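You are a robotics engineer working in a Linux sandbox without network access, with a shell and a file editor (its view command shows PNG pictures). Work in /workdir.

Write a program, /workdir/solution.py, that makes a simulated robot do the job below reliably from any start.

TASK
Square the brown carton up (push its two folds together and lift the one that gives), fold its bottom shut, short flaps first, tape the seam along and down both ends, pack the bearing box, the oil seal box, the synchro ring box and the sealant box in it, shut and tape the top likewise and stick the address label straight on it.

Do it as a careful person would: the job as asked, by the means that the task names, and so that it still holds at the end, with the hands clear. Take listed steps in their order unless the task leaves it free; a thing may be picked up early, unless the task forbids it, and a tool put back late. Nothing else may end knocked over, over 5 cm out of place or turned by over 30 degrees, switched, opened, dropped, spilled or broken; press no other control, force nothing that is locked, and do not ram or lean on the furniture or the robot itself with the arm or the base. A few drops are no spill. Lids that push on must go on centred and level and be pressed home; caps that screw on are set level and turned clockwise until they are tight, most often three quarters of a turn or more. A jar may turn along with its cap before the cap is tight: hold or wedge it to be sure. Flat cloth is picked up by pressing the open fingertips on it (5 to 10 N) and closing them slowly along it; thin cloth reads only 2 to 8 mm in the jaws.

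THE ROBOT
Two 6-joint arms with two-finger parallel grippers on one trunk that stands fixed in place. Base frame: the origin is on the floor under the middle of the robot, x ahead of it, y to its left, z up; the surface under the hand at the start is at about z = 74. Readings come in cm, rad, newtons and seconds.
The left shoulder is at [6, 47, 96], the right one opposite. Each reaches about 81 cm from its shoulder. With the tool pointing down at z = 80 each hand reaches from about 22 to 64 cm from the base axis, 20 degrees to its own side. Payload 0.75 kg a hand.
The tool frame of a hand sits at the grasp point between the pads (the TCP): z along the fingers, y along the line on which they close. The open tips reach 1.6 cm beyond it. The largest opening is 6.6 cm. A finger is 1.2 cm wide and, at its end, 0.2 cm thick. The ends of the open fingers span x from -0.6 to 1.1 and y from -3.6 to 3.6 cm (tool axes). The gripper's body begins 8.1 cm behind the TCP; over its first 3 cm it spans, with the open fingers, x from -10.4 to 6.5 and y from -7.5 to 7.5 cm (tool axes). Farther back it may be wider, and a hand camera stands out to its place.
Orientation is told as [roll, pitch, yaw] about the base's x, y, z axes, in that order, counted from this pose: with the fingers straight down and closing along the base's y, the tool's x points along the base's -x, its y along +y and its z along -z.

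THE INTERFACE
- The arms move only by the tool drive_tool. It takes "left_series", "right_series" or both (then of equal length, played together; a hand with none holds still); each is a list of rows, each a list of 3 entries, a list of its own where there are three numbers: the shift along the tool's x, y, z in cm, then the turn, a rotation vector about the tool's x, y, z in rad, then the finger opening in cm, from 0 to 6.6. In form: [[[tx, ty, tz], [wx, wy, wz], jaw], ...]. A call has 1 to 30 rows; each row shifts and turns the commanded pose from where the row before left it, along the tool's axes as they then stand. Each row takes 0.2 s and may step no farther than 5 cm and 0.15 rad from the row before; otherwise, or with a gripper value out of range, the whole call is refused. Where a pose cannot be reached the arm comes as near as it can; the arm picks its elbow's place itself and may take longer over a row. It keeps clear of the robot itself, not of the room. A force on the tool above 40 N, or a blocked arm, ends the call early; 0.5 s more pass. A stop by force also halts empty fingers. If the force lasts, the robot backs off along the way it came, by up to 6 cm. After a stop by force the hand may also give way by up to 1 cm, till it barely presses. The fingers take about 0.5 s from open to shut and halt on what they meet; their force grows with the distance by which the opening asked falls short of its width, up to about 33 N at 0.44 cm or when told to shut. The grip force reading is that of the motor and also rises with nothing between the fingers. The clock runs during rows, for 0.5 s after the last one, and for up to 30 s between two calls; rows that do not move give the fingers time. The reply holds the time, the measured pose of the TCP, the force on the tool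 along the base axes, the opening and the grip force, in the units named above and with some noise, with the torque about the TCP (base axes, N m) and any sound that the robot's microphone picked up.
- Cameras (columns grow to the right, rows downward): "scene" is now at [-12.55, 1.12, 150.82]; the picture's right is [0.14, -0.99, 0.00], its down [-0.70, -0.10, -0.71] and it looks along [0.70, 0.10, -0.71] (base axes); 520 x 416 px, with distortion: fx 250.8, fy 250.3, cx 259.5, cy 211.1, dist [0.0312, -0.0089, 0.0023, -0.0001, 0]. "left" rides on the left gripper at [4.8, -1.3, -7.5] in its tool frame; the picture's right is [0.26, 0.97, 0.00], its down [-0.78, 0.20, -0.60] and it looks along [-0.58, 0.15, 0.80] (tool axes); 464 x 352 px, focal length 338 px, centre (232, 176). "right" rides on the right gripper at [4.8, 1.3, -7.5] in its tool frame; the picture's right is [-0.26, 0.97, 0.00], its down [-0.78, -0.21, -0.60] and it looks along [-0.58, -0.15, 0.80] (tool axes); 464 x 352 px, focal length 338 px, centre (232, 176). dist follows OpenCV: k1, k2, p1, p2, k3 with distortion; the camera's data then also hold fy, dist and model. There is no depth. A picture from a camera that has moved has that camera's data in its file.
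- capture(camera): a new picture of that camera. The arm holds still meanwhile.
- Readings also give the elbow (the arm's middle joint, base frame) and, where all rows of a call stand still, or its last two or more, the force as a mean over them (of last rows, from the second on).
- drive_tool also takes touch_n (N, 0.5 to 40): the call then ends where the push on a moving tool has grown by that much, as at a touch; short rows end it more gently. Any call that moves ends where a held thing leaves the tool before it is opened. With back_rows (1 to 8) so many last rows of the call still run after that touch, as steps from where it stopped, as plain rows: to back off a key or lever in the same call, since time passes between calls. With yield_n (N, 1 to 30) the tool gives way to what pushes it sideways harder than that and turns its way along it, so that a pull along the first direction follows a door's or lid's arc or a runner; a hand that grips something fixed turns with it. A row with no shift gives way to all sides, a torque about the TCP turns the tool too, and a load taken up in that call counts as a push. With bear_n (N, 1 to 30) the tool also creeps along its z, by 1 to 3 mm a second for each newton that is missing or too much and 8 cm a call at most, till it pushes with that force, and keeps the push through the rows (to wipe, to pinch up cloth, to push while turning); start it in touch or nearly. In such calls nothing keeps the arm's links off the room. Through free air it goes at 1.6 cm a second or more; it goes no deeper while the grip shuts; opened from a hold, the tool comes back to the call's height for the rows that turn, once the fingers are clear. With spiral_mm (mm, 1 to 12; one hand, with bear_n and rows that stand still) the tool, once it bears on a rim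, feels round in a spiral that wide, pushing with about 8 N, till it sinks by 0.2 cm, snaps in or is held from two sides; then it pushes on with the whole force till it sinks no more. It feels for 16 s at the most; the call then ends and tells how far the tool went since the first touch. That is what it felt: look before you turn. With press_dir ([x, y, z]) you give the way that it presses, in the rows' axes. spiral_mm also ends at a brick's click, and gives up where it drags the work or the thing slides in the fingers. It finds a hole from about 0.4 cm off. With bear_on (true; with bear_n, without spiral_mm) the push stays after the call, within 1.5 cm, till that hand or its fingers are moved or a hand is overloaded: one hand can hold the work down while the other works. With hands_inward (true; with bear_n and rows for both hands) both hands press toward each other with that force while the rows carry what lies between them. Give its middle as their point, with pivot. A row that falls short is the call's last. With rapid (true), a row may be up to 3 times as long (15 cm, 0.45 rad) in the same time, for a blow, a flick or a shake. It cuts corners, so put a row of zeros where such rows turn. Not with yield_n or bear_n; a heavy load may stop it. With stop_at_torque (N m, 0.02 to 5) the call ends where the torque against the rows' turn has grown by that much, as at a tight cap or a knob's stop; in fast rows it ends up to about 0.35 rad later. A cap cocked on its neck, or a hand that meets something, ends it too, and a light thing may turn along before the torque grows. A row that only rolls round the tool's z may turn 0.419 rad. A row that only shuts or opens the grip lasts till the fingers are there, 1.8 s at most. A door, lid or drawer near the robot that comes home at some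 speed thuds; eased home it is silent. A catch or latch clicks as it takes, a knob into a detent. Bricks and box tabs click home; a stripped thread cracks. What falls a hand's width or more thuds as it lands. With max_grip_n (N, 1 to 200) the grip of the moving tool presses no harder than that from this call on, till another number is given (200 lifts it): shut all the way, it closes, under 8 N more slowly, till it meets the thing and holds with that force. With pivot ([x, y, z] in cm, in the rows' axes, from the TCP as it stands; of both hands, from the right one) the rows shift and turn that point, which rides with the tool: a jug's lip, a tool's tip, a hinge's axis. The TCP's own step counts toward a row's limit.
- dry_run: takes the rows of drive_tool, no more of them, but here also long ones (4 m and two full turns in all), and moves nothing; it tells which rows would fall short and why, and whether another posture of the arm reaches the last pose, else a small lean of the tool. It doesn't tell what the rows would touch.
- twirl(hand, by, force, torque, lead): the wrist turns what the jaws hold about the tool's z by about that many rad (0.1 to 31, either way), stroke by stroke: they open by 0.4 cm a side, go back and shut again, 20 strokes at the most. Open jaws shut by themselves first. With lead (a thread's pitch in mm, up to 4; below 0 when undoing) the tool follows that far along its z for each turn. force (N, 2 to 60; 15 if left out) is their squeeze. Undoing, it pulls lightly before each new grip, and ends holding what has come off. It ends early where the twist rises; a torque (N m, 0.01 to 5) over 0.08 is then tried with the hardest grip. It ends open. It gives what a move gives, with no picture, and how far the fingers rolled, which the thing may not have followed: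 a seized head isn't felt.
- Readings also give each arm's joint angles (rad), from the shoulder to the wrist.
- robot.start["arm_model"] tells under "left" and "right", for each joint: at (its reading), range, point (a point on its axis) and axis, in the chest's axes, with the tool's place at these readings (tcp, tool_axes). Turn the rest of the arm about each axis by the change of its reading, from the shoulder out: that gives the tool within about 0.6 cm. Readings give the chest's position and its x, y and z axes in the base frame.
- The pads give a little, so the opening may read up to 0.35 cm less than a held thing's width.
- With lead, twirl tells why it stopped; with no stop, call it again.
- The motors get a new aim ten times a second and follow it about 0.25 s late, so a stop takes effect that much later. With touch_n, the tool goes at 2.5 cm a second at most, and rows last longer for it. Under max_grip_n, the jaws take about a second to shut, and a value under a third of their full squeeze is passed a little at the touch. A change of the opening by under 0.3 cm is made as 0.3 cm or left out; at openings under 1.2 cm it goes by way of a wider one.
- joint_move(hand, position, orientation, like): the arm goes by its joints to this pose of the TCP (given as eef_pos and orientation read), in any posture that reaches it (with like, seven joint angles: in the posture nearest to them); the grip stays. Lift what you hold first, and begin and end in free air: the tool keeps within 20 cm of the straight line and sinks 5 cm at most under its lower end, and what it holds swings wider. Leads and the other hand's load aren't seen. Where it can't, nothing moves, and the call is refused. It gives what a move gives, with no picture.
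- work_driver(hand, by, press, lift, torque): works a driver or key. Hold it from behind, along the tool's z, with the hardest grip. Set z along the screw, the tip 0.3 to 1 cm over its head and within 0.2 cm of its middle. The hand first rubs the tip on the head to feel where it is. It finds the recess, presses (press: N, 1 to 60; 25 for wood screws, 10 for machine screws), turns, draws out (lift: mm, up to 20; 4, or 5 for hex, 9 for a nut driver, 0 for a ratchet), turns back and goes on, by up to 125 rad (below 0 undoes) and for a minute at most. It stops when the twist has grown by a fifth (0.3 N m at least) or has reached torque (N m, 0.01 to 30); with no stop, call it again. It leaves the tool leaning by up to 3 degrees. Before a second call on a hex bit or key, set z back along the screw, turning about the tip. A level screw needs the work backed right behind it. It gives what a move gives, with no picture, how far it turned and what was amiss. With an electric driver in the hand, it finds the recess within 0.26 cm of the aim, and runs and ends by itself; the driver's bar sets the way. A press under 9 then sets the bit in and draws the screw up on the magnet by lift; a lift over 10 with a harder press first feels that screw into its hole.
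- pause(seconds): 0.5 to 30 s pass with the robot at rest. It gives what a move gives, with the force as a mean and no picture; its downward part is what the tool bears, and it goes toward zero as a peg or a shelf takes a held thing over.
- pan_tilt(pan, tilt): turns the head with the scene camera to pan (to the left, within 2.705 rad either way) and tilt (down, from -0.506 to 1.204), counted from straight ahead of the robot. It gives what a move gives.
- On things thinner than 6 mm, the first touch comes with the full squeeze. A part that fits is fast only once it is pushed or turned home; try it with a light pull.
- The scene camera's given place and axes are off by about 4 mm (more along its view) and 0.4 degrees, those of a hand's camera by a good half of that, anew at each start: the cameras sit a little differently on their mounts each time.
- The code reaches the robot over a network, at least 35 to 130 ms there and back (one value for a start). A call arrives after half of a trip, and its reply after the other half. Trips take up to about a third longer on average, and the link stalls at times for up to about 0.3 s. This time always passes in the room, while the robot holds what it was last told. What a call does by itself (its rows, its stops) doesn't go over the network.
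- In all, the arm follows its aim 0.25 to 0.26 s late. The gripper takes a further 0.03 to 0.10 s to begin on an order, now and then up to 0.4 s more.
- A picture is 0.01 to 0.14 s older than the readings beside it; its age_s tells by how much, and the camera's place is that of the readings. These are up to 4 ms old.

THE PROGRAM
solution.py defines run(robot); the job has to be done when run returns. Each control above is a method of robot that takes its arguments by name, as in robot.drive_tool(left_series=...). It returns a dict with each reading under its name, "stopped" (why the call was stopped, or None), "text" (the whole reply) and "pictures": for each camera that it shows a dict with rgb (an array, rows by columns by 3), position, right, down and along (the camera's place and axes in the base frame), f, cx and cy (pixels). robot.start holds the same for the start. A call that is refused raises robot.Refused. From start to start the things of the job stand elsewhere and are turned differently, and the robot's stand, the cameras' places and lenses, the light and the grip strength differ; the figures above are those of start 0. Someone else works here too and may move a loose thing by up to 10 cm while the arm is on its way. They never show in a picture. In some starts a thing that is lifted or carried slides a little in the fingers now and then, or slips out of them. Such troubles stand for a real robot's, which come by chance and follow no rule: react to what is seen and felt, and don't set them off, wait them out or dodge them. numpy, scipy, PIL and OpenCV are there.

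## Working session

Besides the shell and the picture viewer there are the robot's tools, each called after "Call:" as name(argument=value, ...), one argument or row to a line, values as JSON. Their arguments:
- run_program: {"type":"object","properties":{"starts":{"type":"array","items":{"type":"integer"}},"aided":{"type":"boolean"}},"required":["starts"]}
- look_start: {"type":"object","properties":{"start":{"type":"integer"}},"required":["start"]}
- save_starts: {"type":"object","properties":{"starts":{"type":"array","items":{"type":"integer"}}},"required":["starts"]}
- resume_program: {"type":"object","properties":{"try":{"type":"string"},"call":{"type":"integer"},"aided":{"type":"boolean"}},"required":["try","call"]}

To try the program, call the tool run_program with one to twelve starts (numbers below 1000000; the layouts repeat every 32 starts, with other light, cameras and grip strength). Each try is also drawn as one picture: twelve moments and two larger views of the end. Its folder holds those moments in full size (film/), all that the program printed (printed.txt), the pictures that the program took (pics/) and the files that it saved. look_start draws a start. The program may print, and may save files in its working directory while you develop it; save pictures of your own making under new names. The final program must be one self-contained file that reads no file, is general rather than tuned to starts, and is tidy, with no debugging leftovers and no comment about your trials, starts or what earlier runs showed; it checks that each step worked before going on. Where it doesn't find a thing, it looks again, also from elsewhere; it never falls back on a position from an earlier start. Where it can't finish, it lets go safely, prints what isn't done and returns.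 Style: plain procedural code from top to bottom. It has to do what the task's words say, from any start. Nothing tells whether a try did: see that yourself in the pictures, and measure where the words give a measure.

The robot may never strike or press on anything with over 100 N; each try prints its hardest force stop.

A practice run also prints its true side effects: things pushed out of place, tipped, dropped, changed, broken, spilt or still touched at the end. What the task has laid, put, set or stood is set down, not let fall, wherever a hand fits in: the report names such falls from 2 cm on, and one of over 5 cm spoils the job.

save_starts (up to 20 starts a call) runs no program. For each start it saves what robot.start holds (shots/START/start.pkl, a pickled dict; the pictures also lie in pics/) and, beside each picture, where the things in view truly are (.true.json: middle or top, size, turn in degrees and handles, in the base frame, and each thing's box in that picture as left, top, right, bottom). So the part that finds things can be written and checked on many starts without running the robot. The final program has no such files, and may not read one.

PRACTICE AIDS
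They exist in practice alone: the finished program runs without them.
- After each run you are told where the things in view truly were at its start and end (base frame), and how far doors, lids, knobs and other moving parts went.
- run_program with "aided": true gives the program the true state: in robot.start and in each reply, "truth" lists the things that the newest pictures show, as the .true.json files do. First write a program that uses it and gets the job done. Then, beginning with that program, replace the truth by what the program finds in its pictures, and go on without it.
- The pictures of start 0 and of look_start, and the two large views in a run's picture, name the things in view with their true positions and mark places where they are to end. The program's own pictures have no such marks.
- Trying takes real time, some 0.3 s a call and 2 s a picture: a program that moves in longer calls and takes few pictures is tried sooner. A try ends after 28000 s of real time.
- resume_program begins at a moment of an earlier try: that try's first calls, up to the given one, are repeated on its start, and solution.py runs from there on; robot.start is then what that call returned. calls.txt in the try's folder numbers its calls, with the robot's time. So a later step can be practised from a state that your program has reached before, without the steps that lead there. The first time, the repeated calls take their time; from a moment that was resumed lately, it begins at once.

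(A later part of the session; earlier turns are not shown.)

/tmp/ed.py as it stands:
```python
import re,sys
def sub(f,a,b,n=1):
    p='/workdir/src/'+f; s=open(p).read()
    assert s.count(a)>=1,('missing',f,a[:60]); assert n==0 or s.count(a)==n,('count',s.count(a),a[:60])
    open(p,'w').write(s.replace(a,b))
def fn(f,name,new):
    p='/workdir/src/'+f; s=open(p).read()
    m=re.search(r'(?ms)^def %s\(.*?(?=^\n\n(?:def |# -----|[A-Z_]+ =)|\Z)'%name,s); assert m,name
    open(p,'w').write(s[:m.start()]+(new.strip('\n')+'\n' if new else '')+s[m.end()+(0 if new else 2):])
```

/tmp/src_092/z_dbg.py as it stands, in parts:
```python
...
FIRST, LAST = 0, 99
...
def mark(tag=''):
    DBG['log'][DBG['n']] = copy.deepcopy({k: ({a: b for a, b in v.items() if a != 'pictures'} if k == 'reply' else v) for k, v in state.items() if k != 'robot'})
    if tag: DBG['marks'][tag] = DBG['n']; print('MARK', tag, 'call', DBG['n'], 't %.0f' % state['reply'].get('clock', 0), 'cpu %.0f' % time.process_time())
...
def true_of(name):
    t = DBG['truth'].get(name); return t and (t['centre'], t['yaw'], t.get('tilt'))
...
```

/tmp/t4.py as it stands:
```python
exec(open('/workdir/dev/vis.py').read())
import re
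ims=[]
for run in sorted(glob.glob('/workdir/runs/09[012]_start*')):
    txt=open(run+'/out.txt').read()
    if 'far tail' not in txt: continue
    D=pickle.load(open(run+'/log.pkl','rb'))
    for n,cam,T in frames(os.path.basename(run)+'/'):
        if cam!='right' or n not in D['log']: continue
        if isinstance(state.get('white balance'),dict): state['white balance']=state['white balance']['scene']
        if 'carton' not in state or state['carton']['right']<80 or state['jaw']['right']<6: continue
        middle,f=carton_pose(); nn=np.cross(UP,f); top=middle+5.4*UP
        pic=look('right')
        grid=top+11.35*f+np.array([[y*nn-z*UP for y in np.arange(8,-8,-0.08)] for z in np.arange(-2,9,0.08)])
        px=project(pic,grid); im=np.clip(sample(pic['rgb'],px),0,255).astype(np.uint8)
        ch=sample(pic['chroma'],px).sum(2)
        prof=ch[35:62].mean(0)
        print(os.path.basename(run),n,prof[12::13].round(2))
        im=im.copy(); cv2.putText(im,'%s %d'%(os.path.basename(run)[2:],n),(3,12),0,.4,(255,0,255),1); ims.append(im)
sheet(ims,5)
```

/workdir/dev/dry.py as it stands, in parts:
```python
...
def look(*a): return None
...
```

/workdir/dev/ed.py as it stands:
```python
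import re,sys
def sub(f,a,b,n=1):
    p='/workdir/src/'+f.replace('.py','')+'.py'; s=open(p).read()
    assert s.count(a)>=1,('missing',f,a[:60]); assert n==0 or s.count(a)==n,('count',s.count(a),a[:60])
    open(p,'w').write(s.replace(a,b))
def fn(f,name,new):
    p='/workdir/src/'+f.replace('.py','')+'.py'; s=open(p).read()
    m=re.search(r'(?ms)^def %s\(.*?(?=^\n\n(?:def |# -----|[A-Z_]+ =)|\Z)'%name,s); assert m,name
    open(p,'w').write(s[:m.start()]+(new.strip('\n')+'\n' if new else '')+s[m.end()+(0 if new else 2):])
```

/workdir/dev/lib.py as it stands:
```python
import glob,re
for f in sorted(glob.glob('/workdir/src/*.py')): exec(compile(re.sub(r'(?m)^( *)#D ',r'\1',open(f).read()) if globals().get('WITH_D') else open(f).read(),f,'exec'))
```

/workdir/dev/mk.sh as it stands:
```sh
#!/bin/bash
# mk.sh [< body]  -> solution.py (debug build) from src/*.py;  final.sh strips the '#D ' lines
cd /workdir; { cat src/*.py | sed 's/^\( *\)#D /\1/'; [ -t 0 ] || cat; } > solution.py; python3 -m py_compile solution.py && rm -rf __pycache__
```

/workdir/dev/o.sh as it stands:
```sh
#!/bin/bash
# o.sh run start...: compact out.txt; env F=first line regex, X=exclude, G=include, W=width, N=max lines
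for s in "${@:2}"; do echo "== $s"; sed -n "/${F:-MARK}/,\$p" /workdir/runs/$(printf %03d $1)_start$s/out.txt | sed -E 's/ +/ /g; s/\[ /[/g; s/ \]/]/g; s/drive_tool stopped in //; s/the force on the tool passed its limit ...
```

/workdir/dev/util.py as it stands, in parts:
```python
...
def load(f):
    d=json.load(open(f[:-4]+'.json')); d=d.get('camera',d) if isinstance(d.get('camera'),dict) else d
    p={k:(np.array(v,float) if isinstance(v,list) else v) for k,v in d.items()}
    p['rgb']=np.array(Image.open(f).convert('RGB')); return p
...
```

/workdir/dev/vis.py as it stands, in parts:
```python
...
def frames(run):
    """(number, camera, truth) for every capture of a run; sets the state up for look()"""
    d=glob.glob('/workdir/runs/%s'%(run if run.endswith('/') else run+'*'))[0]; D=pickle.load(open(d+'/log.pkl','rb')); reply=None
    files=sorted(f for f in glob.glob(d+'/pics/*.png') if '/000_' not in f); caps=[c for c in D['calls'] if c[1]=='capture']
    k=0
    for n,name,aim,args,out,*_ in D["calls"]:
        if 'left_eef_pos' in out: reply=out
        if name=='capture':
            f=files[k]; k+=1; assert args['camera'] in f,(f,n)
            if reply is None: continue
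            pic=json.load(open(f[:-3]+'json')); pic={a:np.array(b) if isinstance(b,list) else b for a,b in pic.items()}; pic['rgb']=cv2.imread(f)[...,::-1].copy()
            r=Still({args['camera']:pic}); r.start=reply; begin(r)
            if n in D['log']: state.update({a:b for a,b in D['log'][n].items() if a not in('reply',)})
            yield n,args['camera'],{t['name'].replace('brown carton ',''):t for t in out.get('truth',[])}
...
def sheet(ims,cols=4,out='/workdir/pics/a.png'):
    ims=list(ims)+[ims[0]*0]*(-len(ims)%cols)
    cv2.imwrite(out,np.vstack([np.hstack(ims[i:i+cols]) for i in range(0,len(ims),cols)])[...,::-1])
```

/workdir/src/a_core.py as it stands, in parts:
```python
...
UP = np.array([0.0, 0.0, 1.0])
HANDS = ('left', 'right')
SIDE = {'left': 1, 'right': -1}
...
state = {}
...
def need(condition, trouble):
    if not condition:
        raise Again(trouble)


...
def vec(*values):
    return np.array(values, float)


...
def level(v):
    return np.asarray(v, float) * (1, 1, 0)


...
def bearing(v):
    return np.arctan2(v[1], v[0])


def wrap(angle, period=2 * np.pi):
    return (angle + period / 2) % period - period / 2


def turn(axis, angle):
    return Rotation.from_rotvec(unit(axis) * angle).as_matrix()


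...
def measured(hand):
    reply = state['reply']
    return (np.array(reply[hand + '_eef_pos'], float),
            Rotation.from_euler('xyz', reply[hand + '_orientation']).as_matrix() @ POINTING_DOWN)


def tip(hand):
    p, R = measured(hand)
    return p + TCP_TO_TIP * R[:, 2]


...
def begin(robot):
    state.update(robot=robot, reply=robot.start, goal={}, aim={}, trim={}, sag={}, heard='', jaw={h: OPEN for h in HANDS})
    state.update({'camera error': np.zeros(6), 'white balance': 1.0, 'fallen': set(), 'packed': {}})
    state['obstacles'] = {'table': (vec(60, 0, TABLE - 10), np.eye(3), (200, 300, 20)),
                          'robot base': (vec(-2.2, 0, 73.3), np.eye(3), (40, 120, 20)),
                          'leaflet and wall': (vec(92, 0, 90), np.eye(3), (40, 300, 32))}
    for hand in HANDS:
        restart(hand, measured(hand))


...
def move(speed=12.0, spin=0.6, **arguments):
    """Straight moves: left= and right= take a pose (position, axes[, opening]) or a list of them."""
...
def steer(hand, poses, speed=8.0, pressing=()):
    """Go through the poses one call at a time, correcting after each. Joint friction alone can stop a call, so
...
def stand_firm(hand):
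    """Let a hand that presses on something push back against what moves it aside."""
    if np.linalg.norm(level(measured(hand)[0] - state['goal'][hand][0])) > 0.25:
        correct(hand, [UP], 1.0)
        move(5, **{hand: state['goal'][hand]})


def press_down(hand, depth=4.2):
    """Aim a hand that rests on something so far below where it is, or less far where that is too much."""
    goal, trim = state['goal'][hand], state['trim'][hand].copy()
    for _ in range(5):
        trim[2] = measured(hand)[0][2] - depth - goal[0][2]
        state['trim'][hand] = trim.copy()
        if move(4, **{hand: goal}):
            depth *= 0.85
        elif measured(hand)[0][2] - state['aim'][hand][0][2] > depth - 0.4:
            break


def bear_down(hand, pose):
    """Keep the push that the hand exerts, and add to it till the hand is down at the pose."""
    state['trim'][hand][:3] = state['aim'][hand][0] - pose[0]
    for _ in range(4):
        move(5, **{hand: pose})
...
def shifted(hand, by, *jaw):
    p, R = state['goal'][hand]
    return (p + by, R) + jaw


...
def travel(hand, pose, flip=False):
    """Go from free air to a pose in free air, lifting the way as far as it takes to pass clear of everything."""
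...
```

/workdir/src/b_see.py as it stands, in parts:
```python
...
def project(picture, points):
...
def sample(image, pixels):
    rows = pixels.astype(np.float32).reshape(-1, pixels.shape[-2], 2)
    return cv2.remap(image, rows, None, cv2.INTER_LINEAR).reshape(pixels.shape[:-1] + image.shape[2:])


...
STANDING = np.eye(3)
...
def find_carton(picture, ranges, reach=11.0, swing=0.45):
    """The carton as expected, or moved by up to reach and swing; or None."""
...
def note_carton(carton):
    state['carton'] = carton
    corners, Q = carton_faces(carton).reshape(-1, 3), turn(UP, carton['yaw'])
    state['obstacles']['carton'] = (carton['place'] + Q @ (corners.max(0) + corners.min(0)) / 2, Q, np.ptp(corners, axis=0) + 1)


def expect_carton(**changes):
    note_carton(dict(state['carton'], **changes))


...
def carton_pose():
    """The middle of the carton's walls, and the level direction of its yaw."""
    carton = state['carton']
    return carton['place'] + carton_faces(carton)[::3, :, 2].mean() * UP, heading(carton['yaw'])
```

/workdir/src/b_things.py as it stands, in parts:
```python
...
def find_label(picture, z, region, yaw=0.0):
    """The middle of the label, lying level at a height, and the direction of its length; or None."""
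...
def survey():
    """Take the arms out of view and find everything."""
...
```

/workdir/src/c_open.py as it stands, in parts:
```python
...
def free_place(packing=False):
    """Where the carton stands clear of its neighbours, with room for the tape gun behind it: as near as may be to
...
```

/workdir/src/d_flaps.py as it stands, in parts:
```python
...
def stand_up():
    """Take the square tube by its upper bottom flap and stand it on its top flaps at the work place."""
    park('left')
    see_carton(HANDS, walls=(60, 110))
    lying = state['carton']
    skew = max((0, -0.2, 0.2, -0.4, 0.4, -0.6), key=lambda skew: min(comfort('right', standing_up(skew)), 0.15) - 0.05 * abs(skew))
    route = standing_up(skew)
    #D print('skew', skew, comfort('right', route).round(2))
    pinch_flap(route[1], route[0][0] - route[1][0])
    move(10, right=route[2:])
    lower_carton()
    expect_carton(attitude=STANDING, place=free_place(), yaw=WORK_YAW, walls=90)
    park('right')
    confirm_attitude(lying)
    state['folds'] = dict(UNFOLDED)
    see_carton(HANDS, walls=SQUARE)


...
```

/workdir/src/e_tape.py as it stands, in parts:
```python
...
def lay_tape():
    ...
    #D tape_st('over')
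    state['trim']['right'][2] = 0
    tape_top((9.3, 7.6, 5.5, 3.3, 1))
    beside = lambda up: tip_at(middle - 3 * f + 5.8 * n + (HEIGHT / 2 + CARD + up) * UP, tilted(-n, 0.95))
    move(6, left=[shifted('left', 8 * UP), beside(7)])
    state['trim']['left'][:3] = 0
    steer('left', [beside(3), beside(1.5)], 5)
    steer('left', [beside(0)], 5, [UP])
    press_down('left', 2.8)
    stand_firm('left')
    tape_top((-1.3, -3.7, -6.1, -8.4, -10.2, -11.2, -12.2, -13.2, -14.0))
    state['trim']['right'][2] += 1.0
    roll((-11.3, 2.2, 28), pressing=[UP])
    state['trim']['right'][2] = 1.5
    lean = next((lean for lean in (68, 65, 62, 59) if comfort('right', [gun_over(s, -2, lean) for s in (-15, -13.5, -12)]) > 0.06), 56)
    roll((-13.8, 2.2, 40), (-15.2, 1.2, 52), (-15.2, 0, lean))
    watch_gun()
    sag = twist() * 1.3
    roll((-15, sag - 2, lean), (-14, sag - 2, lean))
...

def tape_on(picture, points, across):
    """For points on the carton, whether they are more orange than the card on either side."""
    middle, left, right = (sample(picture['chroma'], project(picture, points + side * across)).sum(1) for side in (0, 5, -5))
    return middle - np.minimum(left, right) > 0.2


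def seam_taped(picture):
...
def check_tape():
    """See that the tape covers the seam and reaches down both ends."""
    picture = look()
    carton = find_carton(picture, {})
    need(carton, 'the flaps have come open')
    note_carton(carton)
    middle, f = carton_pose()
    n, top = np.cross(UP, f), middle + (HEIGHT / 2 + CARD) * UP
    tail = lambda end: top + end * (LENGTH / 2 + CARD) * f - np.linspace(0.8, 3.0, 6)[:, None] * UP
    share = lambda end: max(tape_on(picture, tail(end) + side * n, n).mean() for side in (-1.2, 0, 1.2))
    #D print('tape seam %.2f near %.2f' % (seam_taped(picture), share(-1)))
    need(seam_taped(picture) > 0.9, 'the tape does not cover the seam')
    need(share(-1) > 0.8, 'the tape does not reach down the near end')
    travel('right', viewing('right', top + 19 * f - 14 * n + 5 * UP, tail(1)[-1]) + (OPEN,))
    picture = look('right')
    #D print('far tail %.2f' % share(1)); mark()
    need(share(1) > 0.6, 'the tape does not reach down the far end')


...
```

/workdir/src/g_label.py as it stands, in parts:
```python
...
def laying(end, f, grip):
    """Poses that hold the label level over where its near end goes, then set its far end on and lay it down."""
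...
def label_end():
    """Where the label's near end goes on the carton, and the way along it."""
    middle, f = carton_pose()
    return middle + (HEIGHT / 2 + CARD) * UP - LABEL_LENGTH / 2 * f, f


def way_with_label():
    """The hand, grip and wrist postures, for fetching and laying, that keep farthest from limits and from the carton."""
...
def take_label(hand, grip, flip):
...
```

View /workdir/pics/a.png

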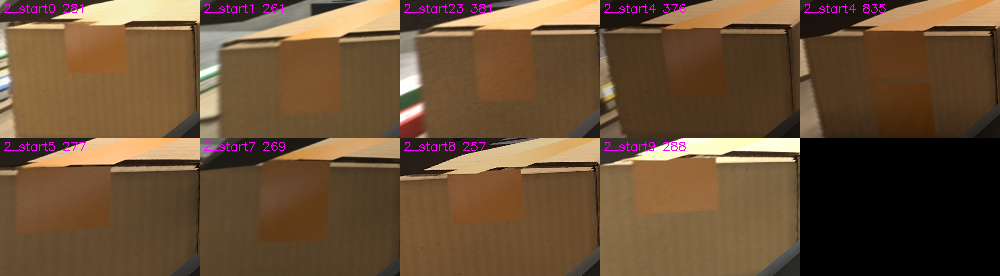

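```bash
cd /workdir; sed -i "s/ch=sample(pic\['chroma'\],px).sum(2)/ch=sample(pic['chroma'],px)[...,0]/" /tmp/t4.py; sed -i "s/print(os.path.basename(run),n,prof\[12::13\].round(2))/ref=np.percentile(ch[:,15:-15],35,axis=1,keepdims=True); print(os.path.basename(run),n,(100*(prof-np.median(ref[35:62]))[12::13]).round().astype(int), (((ch-ref)>0.05)[:,20:-20].sum(1)*.08)[31:120:10].round(1))/" /tmp/t4.py; python3 /tmp/t4.py; G="tape seam|far tail|IGNORED" dev/o.sh 92 0 1 4 5 7 8 9 18 23 | tr '\n' ' '
```

```text
092_start0 281 [-4 -1 -1 -1  3  9 12 14 15  0  0  0  0  0  5] [4.3 4.5 4.8 4.9 4.9 0.  0.  0.  0. ]
092_start1 261 [-23  -9  -4  -3  -2   1  13  13  13  13   0  -1   0   0   0] [2.4 5.  5.  5.  5.  5.  5.  5.  4.8]
092_start23 381 [-21  -1  -1  -1  -1  10  11  12  13  14   1   1   1   0  -1] [5.  4.9 4.8 4.7 4.7 4.7 4.6 3.  0.6]
092_start4 376 [ 0  0  0  0  5  6  7  9 12  0  0  0  0  0 -2] [4.8 4.7 3.9 4.5 4.8 4.7 4.7 0.  0. ]
092_start4 835 [-1 -1  0  0  6 14 15 16 16  0  0 -1  0 -1  3] [5.3 5.  5.  5.  4.9 0.  4.8 4.9 4.8]
092_start5 277 [ 0 10 10  9  9 10 11 13 -1  0 -1 -1 -1  0 -1] [7.3 7.3 7.3 7.3 7.3 7.3 5.5 0.  0. ]
092_start7 269 [-1 -1  0 -1  9 10 11 13 15  8  0  0  0  0  0] [5.7 5.6 5.4 5.4 5.5 5.7 5.7 5.6 0. ]
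092_start8 257 [-2 -1 -1  9  9 10 12 13 15  0 -1 -1  0  0 -2] [2.6 6.1 5.9 5.9 6.  5.6 0.  0.  0. ]
092_start9 288 [ 0  0 12 13 13 14 14 13 10  0  0  0  0 -1 -1] [7.  6.8 6.7 6.7 6.6 0.  0.  0.  0. ]
== 0 tape seam 1.00 near 0.83 far tail 1.00 == 1 tape seam 1.00 near 1.00 far tail 1.00 tape seam 1.00 near 0.00 IGNORED the tape does not reach down the near end == 4 tape seam 0.15 near 0.67 tape seam 1.00 near 1.00 far tail 0.33 IGNORED the tape does not reach down the far end tape seam 1.00 near 1.00 far tail 1.00 == 5 tape seam 1.00 near 1.00 far tail 0.50 IGNORED the tape does not reach down the far end == 7 tape seam 1.00 near 1.00 far tail 1.00 == 8 tape seam 1.00 near 1.00 far tail 1.00 == 9 tape seam 1.00 near 1.00 far tail 1.00 == 18 tape seam 0.11 near 0.00 == 23 tape seam 1.00 near 1.00 far tail 1.00 
```

```bash
cd /workdir; python3 - <<'EOF'
import cv2,glob,numpy as np
ims=[]
for r,n in (('092_start5','309'),('092_start9',None),('092_start8',None)):
    fs=[f for f in sorted(glob.glob('runs/%s/pics/*_right.png'%r))]
    print([f[-13:-10] for f in fs][:14])
EOF
F="beside" N=12 dev/o.sh 92 5 9 | cut -c1-230
```

```text
['000', '225', '230', '292', '309', '426', '446', '477']
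['000', '240', '245', '302', '319', '464', '485', '516']
['000', '193', '198', '269', '285', '382', '404', '436', '457', '487', '508', '557', '578', '672']
== 5
#208 beside nom [12.8 -0 -5.7] true [12 1.2 -4.8] tz 2.8 2.18 [38.7 -13.1 86.6] yaw 179 13,-5
#214 wall nom [11 -0.1 -4.6] true [11.9 1 -3.7] tz 2.8 2.26 [38.8 -11.9 86.6] yaw 179 12,-5 12,-5 11,-5 10,-5 10,-5+
#217 on nom [9.7 0.3 -0.5] true [11.3 1.4 0.2] tz 2.9 2.3 [38.8 -11.9 86.6] yaw 179 10,-3 10,-2+ 10,-1
roller error 0.5
#221 over nom [9 0.1 2.2] true [8.5 1.5 2.9] tz 2.8 2.18 [38.8 -11.9 86.6] yaw 179 10,0 12,1 10,2
#226 top nom [0.9 -0.2 0.1] true [-0.2 1.6 1] tz -0.4 2.18 [38.8 -11.9 86.6] yaw 179 9,1+ 8,1 6,1+ 3,1+ 1,1+
#238 top nom [-12.3 -0.1 -1.2] true [-13.2 1.2 0] tz -1.2 2.18 [38.7 -12.3 86.6] yaw 179 -1,1+ -4,1+ -6,1+ -8,1+ -10,1 -11,1
#244 lean 68 nom [-13.3 -0.3 -2.6] true [-15.7 1.8 -1.2] tz 0.8 2.18 [38.7 -12.3 86.6] yaw 179 -11,2 -14,-0 -13,-2
#252 wall nom [-9.5 -0.1 -2.7] true [-13.2 0 -3.5] tz 1.2 2.34 [38.8 -12.3 86.6] yaw 179 -12,-2 -12,-2 -11,-2 -10,-2 -10,-2 -9,-2 -9,-2 -8,-2+
#255 on nom [-8.9 -0.1 -5.8] true [-13.1 0.1 -6.5] tz 1.6 2.38 [38.8 -12.3 86.6] yaw 179 -8,-3 -8,-4 -8,-5
#259 away nom [-16.8 -11.8 -1.7] true [-20.8 -12.7 -2.2] tz 0.7 2.38 [38.8 -12.3 86.6] yaw 179 -7,-5SNAP -16,-2
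 handle [19.36 -0.49 3.3 0.14 0.24] miss 1.4
== 9
#223 beside nom [12.6 -0.2 -5.9] true [13.1 -0.3 -5.1] tz 2.8 2.17 [37.5 -17.9 86.6] yaw -174 13,-5
#228 wall nom [11.7 -0.3 -4.5] true [12.2 -0.3 -3.8] tz 2.6 2.2 [37.1 -16.8 86.6] yaw -174 12,-5 12,-5 11,-5 10,-5+
#231 on nom [10.2 -0.1 -1.2] true [12.1 0 -0.5] tz 2.7 2.26 [37.1 -16.8 86.6] yaw -174 10,-3 9,-2 9,-1+
roller error 0.4
#235 over nom [9.3 -0.2 2.3] true [9.6 -0.2 2.9] tz 2.5 2.17 [37.1 -16.8 86.6] yaw -174 10,0 12,1 10,2
#240 top nom [1.7 -0.5 0.2] true [1.9 -0.2 1.1] tz -0.4 2.17 [37.1 -16.8 86.6] yaw -174 9,1+ 8,1+ 6,1+ 3,1+ 1,1
#252 top nom [-11.5 -0 -0.1] true [-11.1 0.2 0.9] tz -1.2 2.17 [37.2 -17.4 86.6] yaw -173 -1,1+ -4,1+ -6,1+ -8,1 -10,1+ -11,1
#258 lean 59 nom [-13.2 -0.4 -2.7] true [-13.9 0.4 -1.3] tz 0.9 2.17 [37.2 -17.4 86.6] yaw -173 -11,2 -14,-0 -13,-2
#262 wall nom [-11.7 0.4 -2.6] true [-12.9 0.8 -1.7] tz 1.0 2.17 [37.2 -17.4 86.6] yaw -174 -12,-2 -12,-2 -11,-2 -10,-2+
#265 on nom [-10.9 0.2 -5] true [-12.7 0.3 -4.7] tz 0.6 2.23 [37.2 -17.4 86.6] yaw -174 -10,-3 -10,-4 -10,-5+
#270 away nom [-17.3 -11.7 -2.2] true [-19.5 -12.4 -2.4] tz 0.5 2.29 [37.2 -17.4 86.6] yaw -174 -10,-5 -10,-5SNAP -16,-2
 handle [19.48 -0.33 3.68 0.06 -0.05] miss 3.3
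```

```bash
cd /workdir; cat > /tmp/t5.py <<'EOF'
exec(open('/workdir/dev/vis.py').read())
import re
ims=[]
for run in sorted(glob.glob('/workdir/runs/092_start*')):
    D=pickle.load(open(run+'/log.pkl','rb')); last=-9
    for n,cam,T in frames(os.path.basename(run)+'/'):
        if cam!='scene' or n not in D['log']: continue
        if isinstance(state.get('white balance'),dict): state['white balance']=state['white balance']['scene']
        if 'carton' not in state or state['carton']['right']<80 or state['carton']['attitude'][2,2]<1: continue
        if max(np.linalg.norm(measured(h)[0]-vec(30,50*SIDE[h],108)) for h in HANDS)>5 or n-last<12: continue
        last=n
        pic=look(); c=find_carton(pic,{})
        if not c: continue
        note_carton(c); middle,f=carton_pose(); nn=np.cross(UP,f); top=middle+5.4*UP
        grid=np.array([[top+y*nn+(max(s,-11.35))*f+min(s+11.35,0)*UP for y in np.arange(8,-8,-0.125)] for s in np.arange(11.5,-19,-0.125)])
        px=project(pic,grid); im=np.clip(sample(pic['rgb'],px),0,255).astype(np.uint8).copy()
        ch=sample(pic['chroma'],px)
        out=[]
        for k in (ch[...,0],ch.sum(2)):
            d=k-np.minimum(k[:,24:25],k[:,104:105])
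            out.append('top %.2f %.2f near %.2f'%(np.percentile(d[8:176,[59,69]],10),np.median(d[8:176,[59,69]]),np.median(d[190:207,54:75])))
        print(os.path.basename(run),n,*out,sep=' | ')
        cv2.putText(im,'%s %d'%(os.path.basename(run)[9:],n),(3,12),0,.4,(255,0,255),1); ims.append(im)
sheet(ims,9)
EOF
python3 /tmp/t5.py
```

```text
092_start0 | 277 | top 0.17 0.19 near 0.15 | top 0.63 0.66 near 0.50
092_start1 | 4 | top -0.00 0.00 near 0.02 | top -0.00 0.01 near 0.03
092_start1 | 257 | top 0.20 0.21 near 0.22 | top 0.81 0.84 near 0.81
092_start1 | 750 | top 0.20 0.21 near 0.02 | top 0.81 0.83 near 0.03
092_start1 | 771 | top 0.20 0.21 near 0.02 | top 0.81 0.83 near 0.04
092_start1 | 789 | top 0.20 0.21 near 0.03 | top 0.81 0.83 near 0.05
092_start1 | 809 | top 0.20 0.21 near 0.01 | top 0.81 0.83 near 0.04
092_start18 | 255 | top -0.01 0.06 near 0.00 | top -0.03 0.10 near 0.01
092_start23 | 377 | top 0.19 0.20 near 0.22 | top 0.80 0.82 near 0.71
092_start4 | 262 | top -0.00 0.00 near 0.12 | top -0.02 -0.00 near 0.35
092_start4 | 372 | top 0.19 0.20 near 0.22 | top 0.80 0.82 near 0.81
092_start4 | 832 | top 0.20 0.20 near 0.22 | top 0.80 0.82 near 0.73
092_start4 | 857 | top 0.20 0.21 near 0.21 | top 0.80 0.82 near 0.74
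092_start4 | 877 | top 0.20 0.21 near 0.21 | top 0.80 0.82 near 0.74
092_start4 | 915 | top -0.21 -0.11 near 0.21 | top -0.52 -0.25 near 0.74
092_start5 | 4 | top -0.00 0.00 near -0.01 | top -0.01 0.01 near -0.00
092_start5 | 273 | top 0.20 0.21 near 0.23 | top 0.79 0.82 near 0.77
092_start5 | 303 | top 0.20 0.21 near 0.23 | top 0.78 0.81 near 0.79
092_start7 | 266 | top 0.19 0.20 near 0.23 | top 0.81 0.82 near 0.86
092_start8 | 4 | top -0.00 0.01 near 0.01 | top 0.00 0.02 near 0.05
092_start8 | 254 | top 0.20 0.20 near 0.22 | top 0.79 0.81 near 0.74
092_start9 | 4 | top -0.00 0.01 near 0.00 | top -0.00 0.01 near 0.01
092_start9 | 284 | top 0.18 0.19 near 0.22 | top 0.70 0.72 near 0.77
092_start9 | 314 | top 0.18 0.19 near 0.22 | top 0.70 0.72 near 0.75
```

View /workdir/pics/a.png

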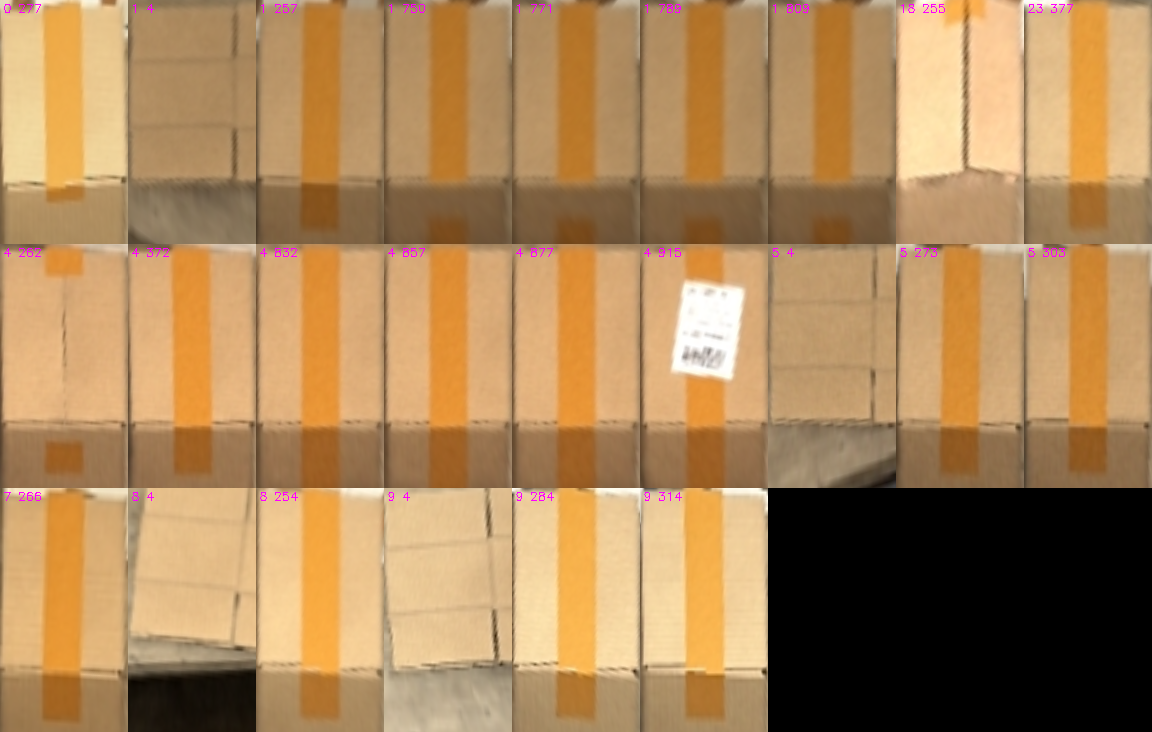

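```bash
cd /workdir; cat > /tmp/edit.py <<'EOF'
exec(open('/workdir/dev/ed.py').read())
fn('e_tape','tape_on','''
def tape_on(picture, points, across):
    """For points on the carton, whether they are redder than the card on either side."""
    middle, left, right = (sample(picture['chroma'], project(picture, points + side * across))[:, 0] for side in (0, 5, -5))
    return middle - np.minimum(left, right) > 0.06
''')
sub('e_tape',"np.linspace(0.8, 3.0, 6)","np.linspace(0.8, 3.2, 7)")
sub('e_tape',"need(share(1) > 0.6,","need(share(1) > 0.7,")
fn('a_core','press_down','''
def press_down(hand, depth=4.2):
    """Aim a hand that rests on something so far below where it is, or less far where that is too much.
    Where it then stands becomes its goal."""
    goal, trim = state['goal'][hand], state['trim'][hand].copy()
    for _ in range(5):
        trim[2] = measured(hand)[0][2] - depth - goal[0][2]
        state['trim'][hand] = trim.copy()
        if move(4, **{hand: goal}):
            depth *= 0.85
        elif measured(hand)[0][2] - state['aim'][hand][0][2] > depth - 0.4:
            break
    aside = level(measured(hand)[0] - state['goal'][hand][0])
    state['goal'][hand] = shifted(hand, aside)
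    state['trim'][hand][:3] -= aside
''')
sub('e_tape',"""    press_down('left', 2.8)
    stand_firm('left')
""","""    press_down('left', 2.8)
""")
EOF
python3 /tmp/edit.py; dev/mk.sh <<'E'
st = int(os.getcwd().split('start')[-1])
def exp_label(robot):
    begin(robot); survey(); mark('label')
    flat = state['carton']; expect_carton(attitude=STANDING,walls=90,place=free_place()+vec(.3,-1,0),yaw=0.12,lower=90,left=88,right=88,far=90,near=90)
    hand, grip, a, b = way_with_label()
    print('true', true_of('address label'), 'seen', state['label'])
    take_label(hand, grip, a)
    end, along = label_end()
    travel(hand, laying(end, along, grip)[0], b)
    for _ in range(2):
        steer(hand, laying(end, along, grip)[:1] * 2)
        seen = find_label(look(), tip(hand)[2], (*(tip(hand) + 4.5 * along)[:2], 12), bearing(along))
        print('over', tip(hand), 'seen', seen and (seen[0], np.degrees(bearing(seen[1])).round(1)), true_of('address label'), 'want', np.degrees(bearing(along)).round(1))
        if seen is None: return
        askew = wrap(0.12 - bearing(seen[1]), np.pi); along = turn(UP, askew) @ along
    end = end + 6 * UP
    for pose in laying(end, along, grip)[1:]:
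        steer(hand, [pose]); print('lay', tip(hand), true_of('address label'))
    look(); look(hand)
if st in (1, 4, 6, 23, 28, 9): real_run = exp_label
else: LAST = 2
E
```

```text
(no output)
```

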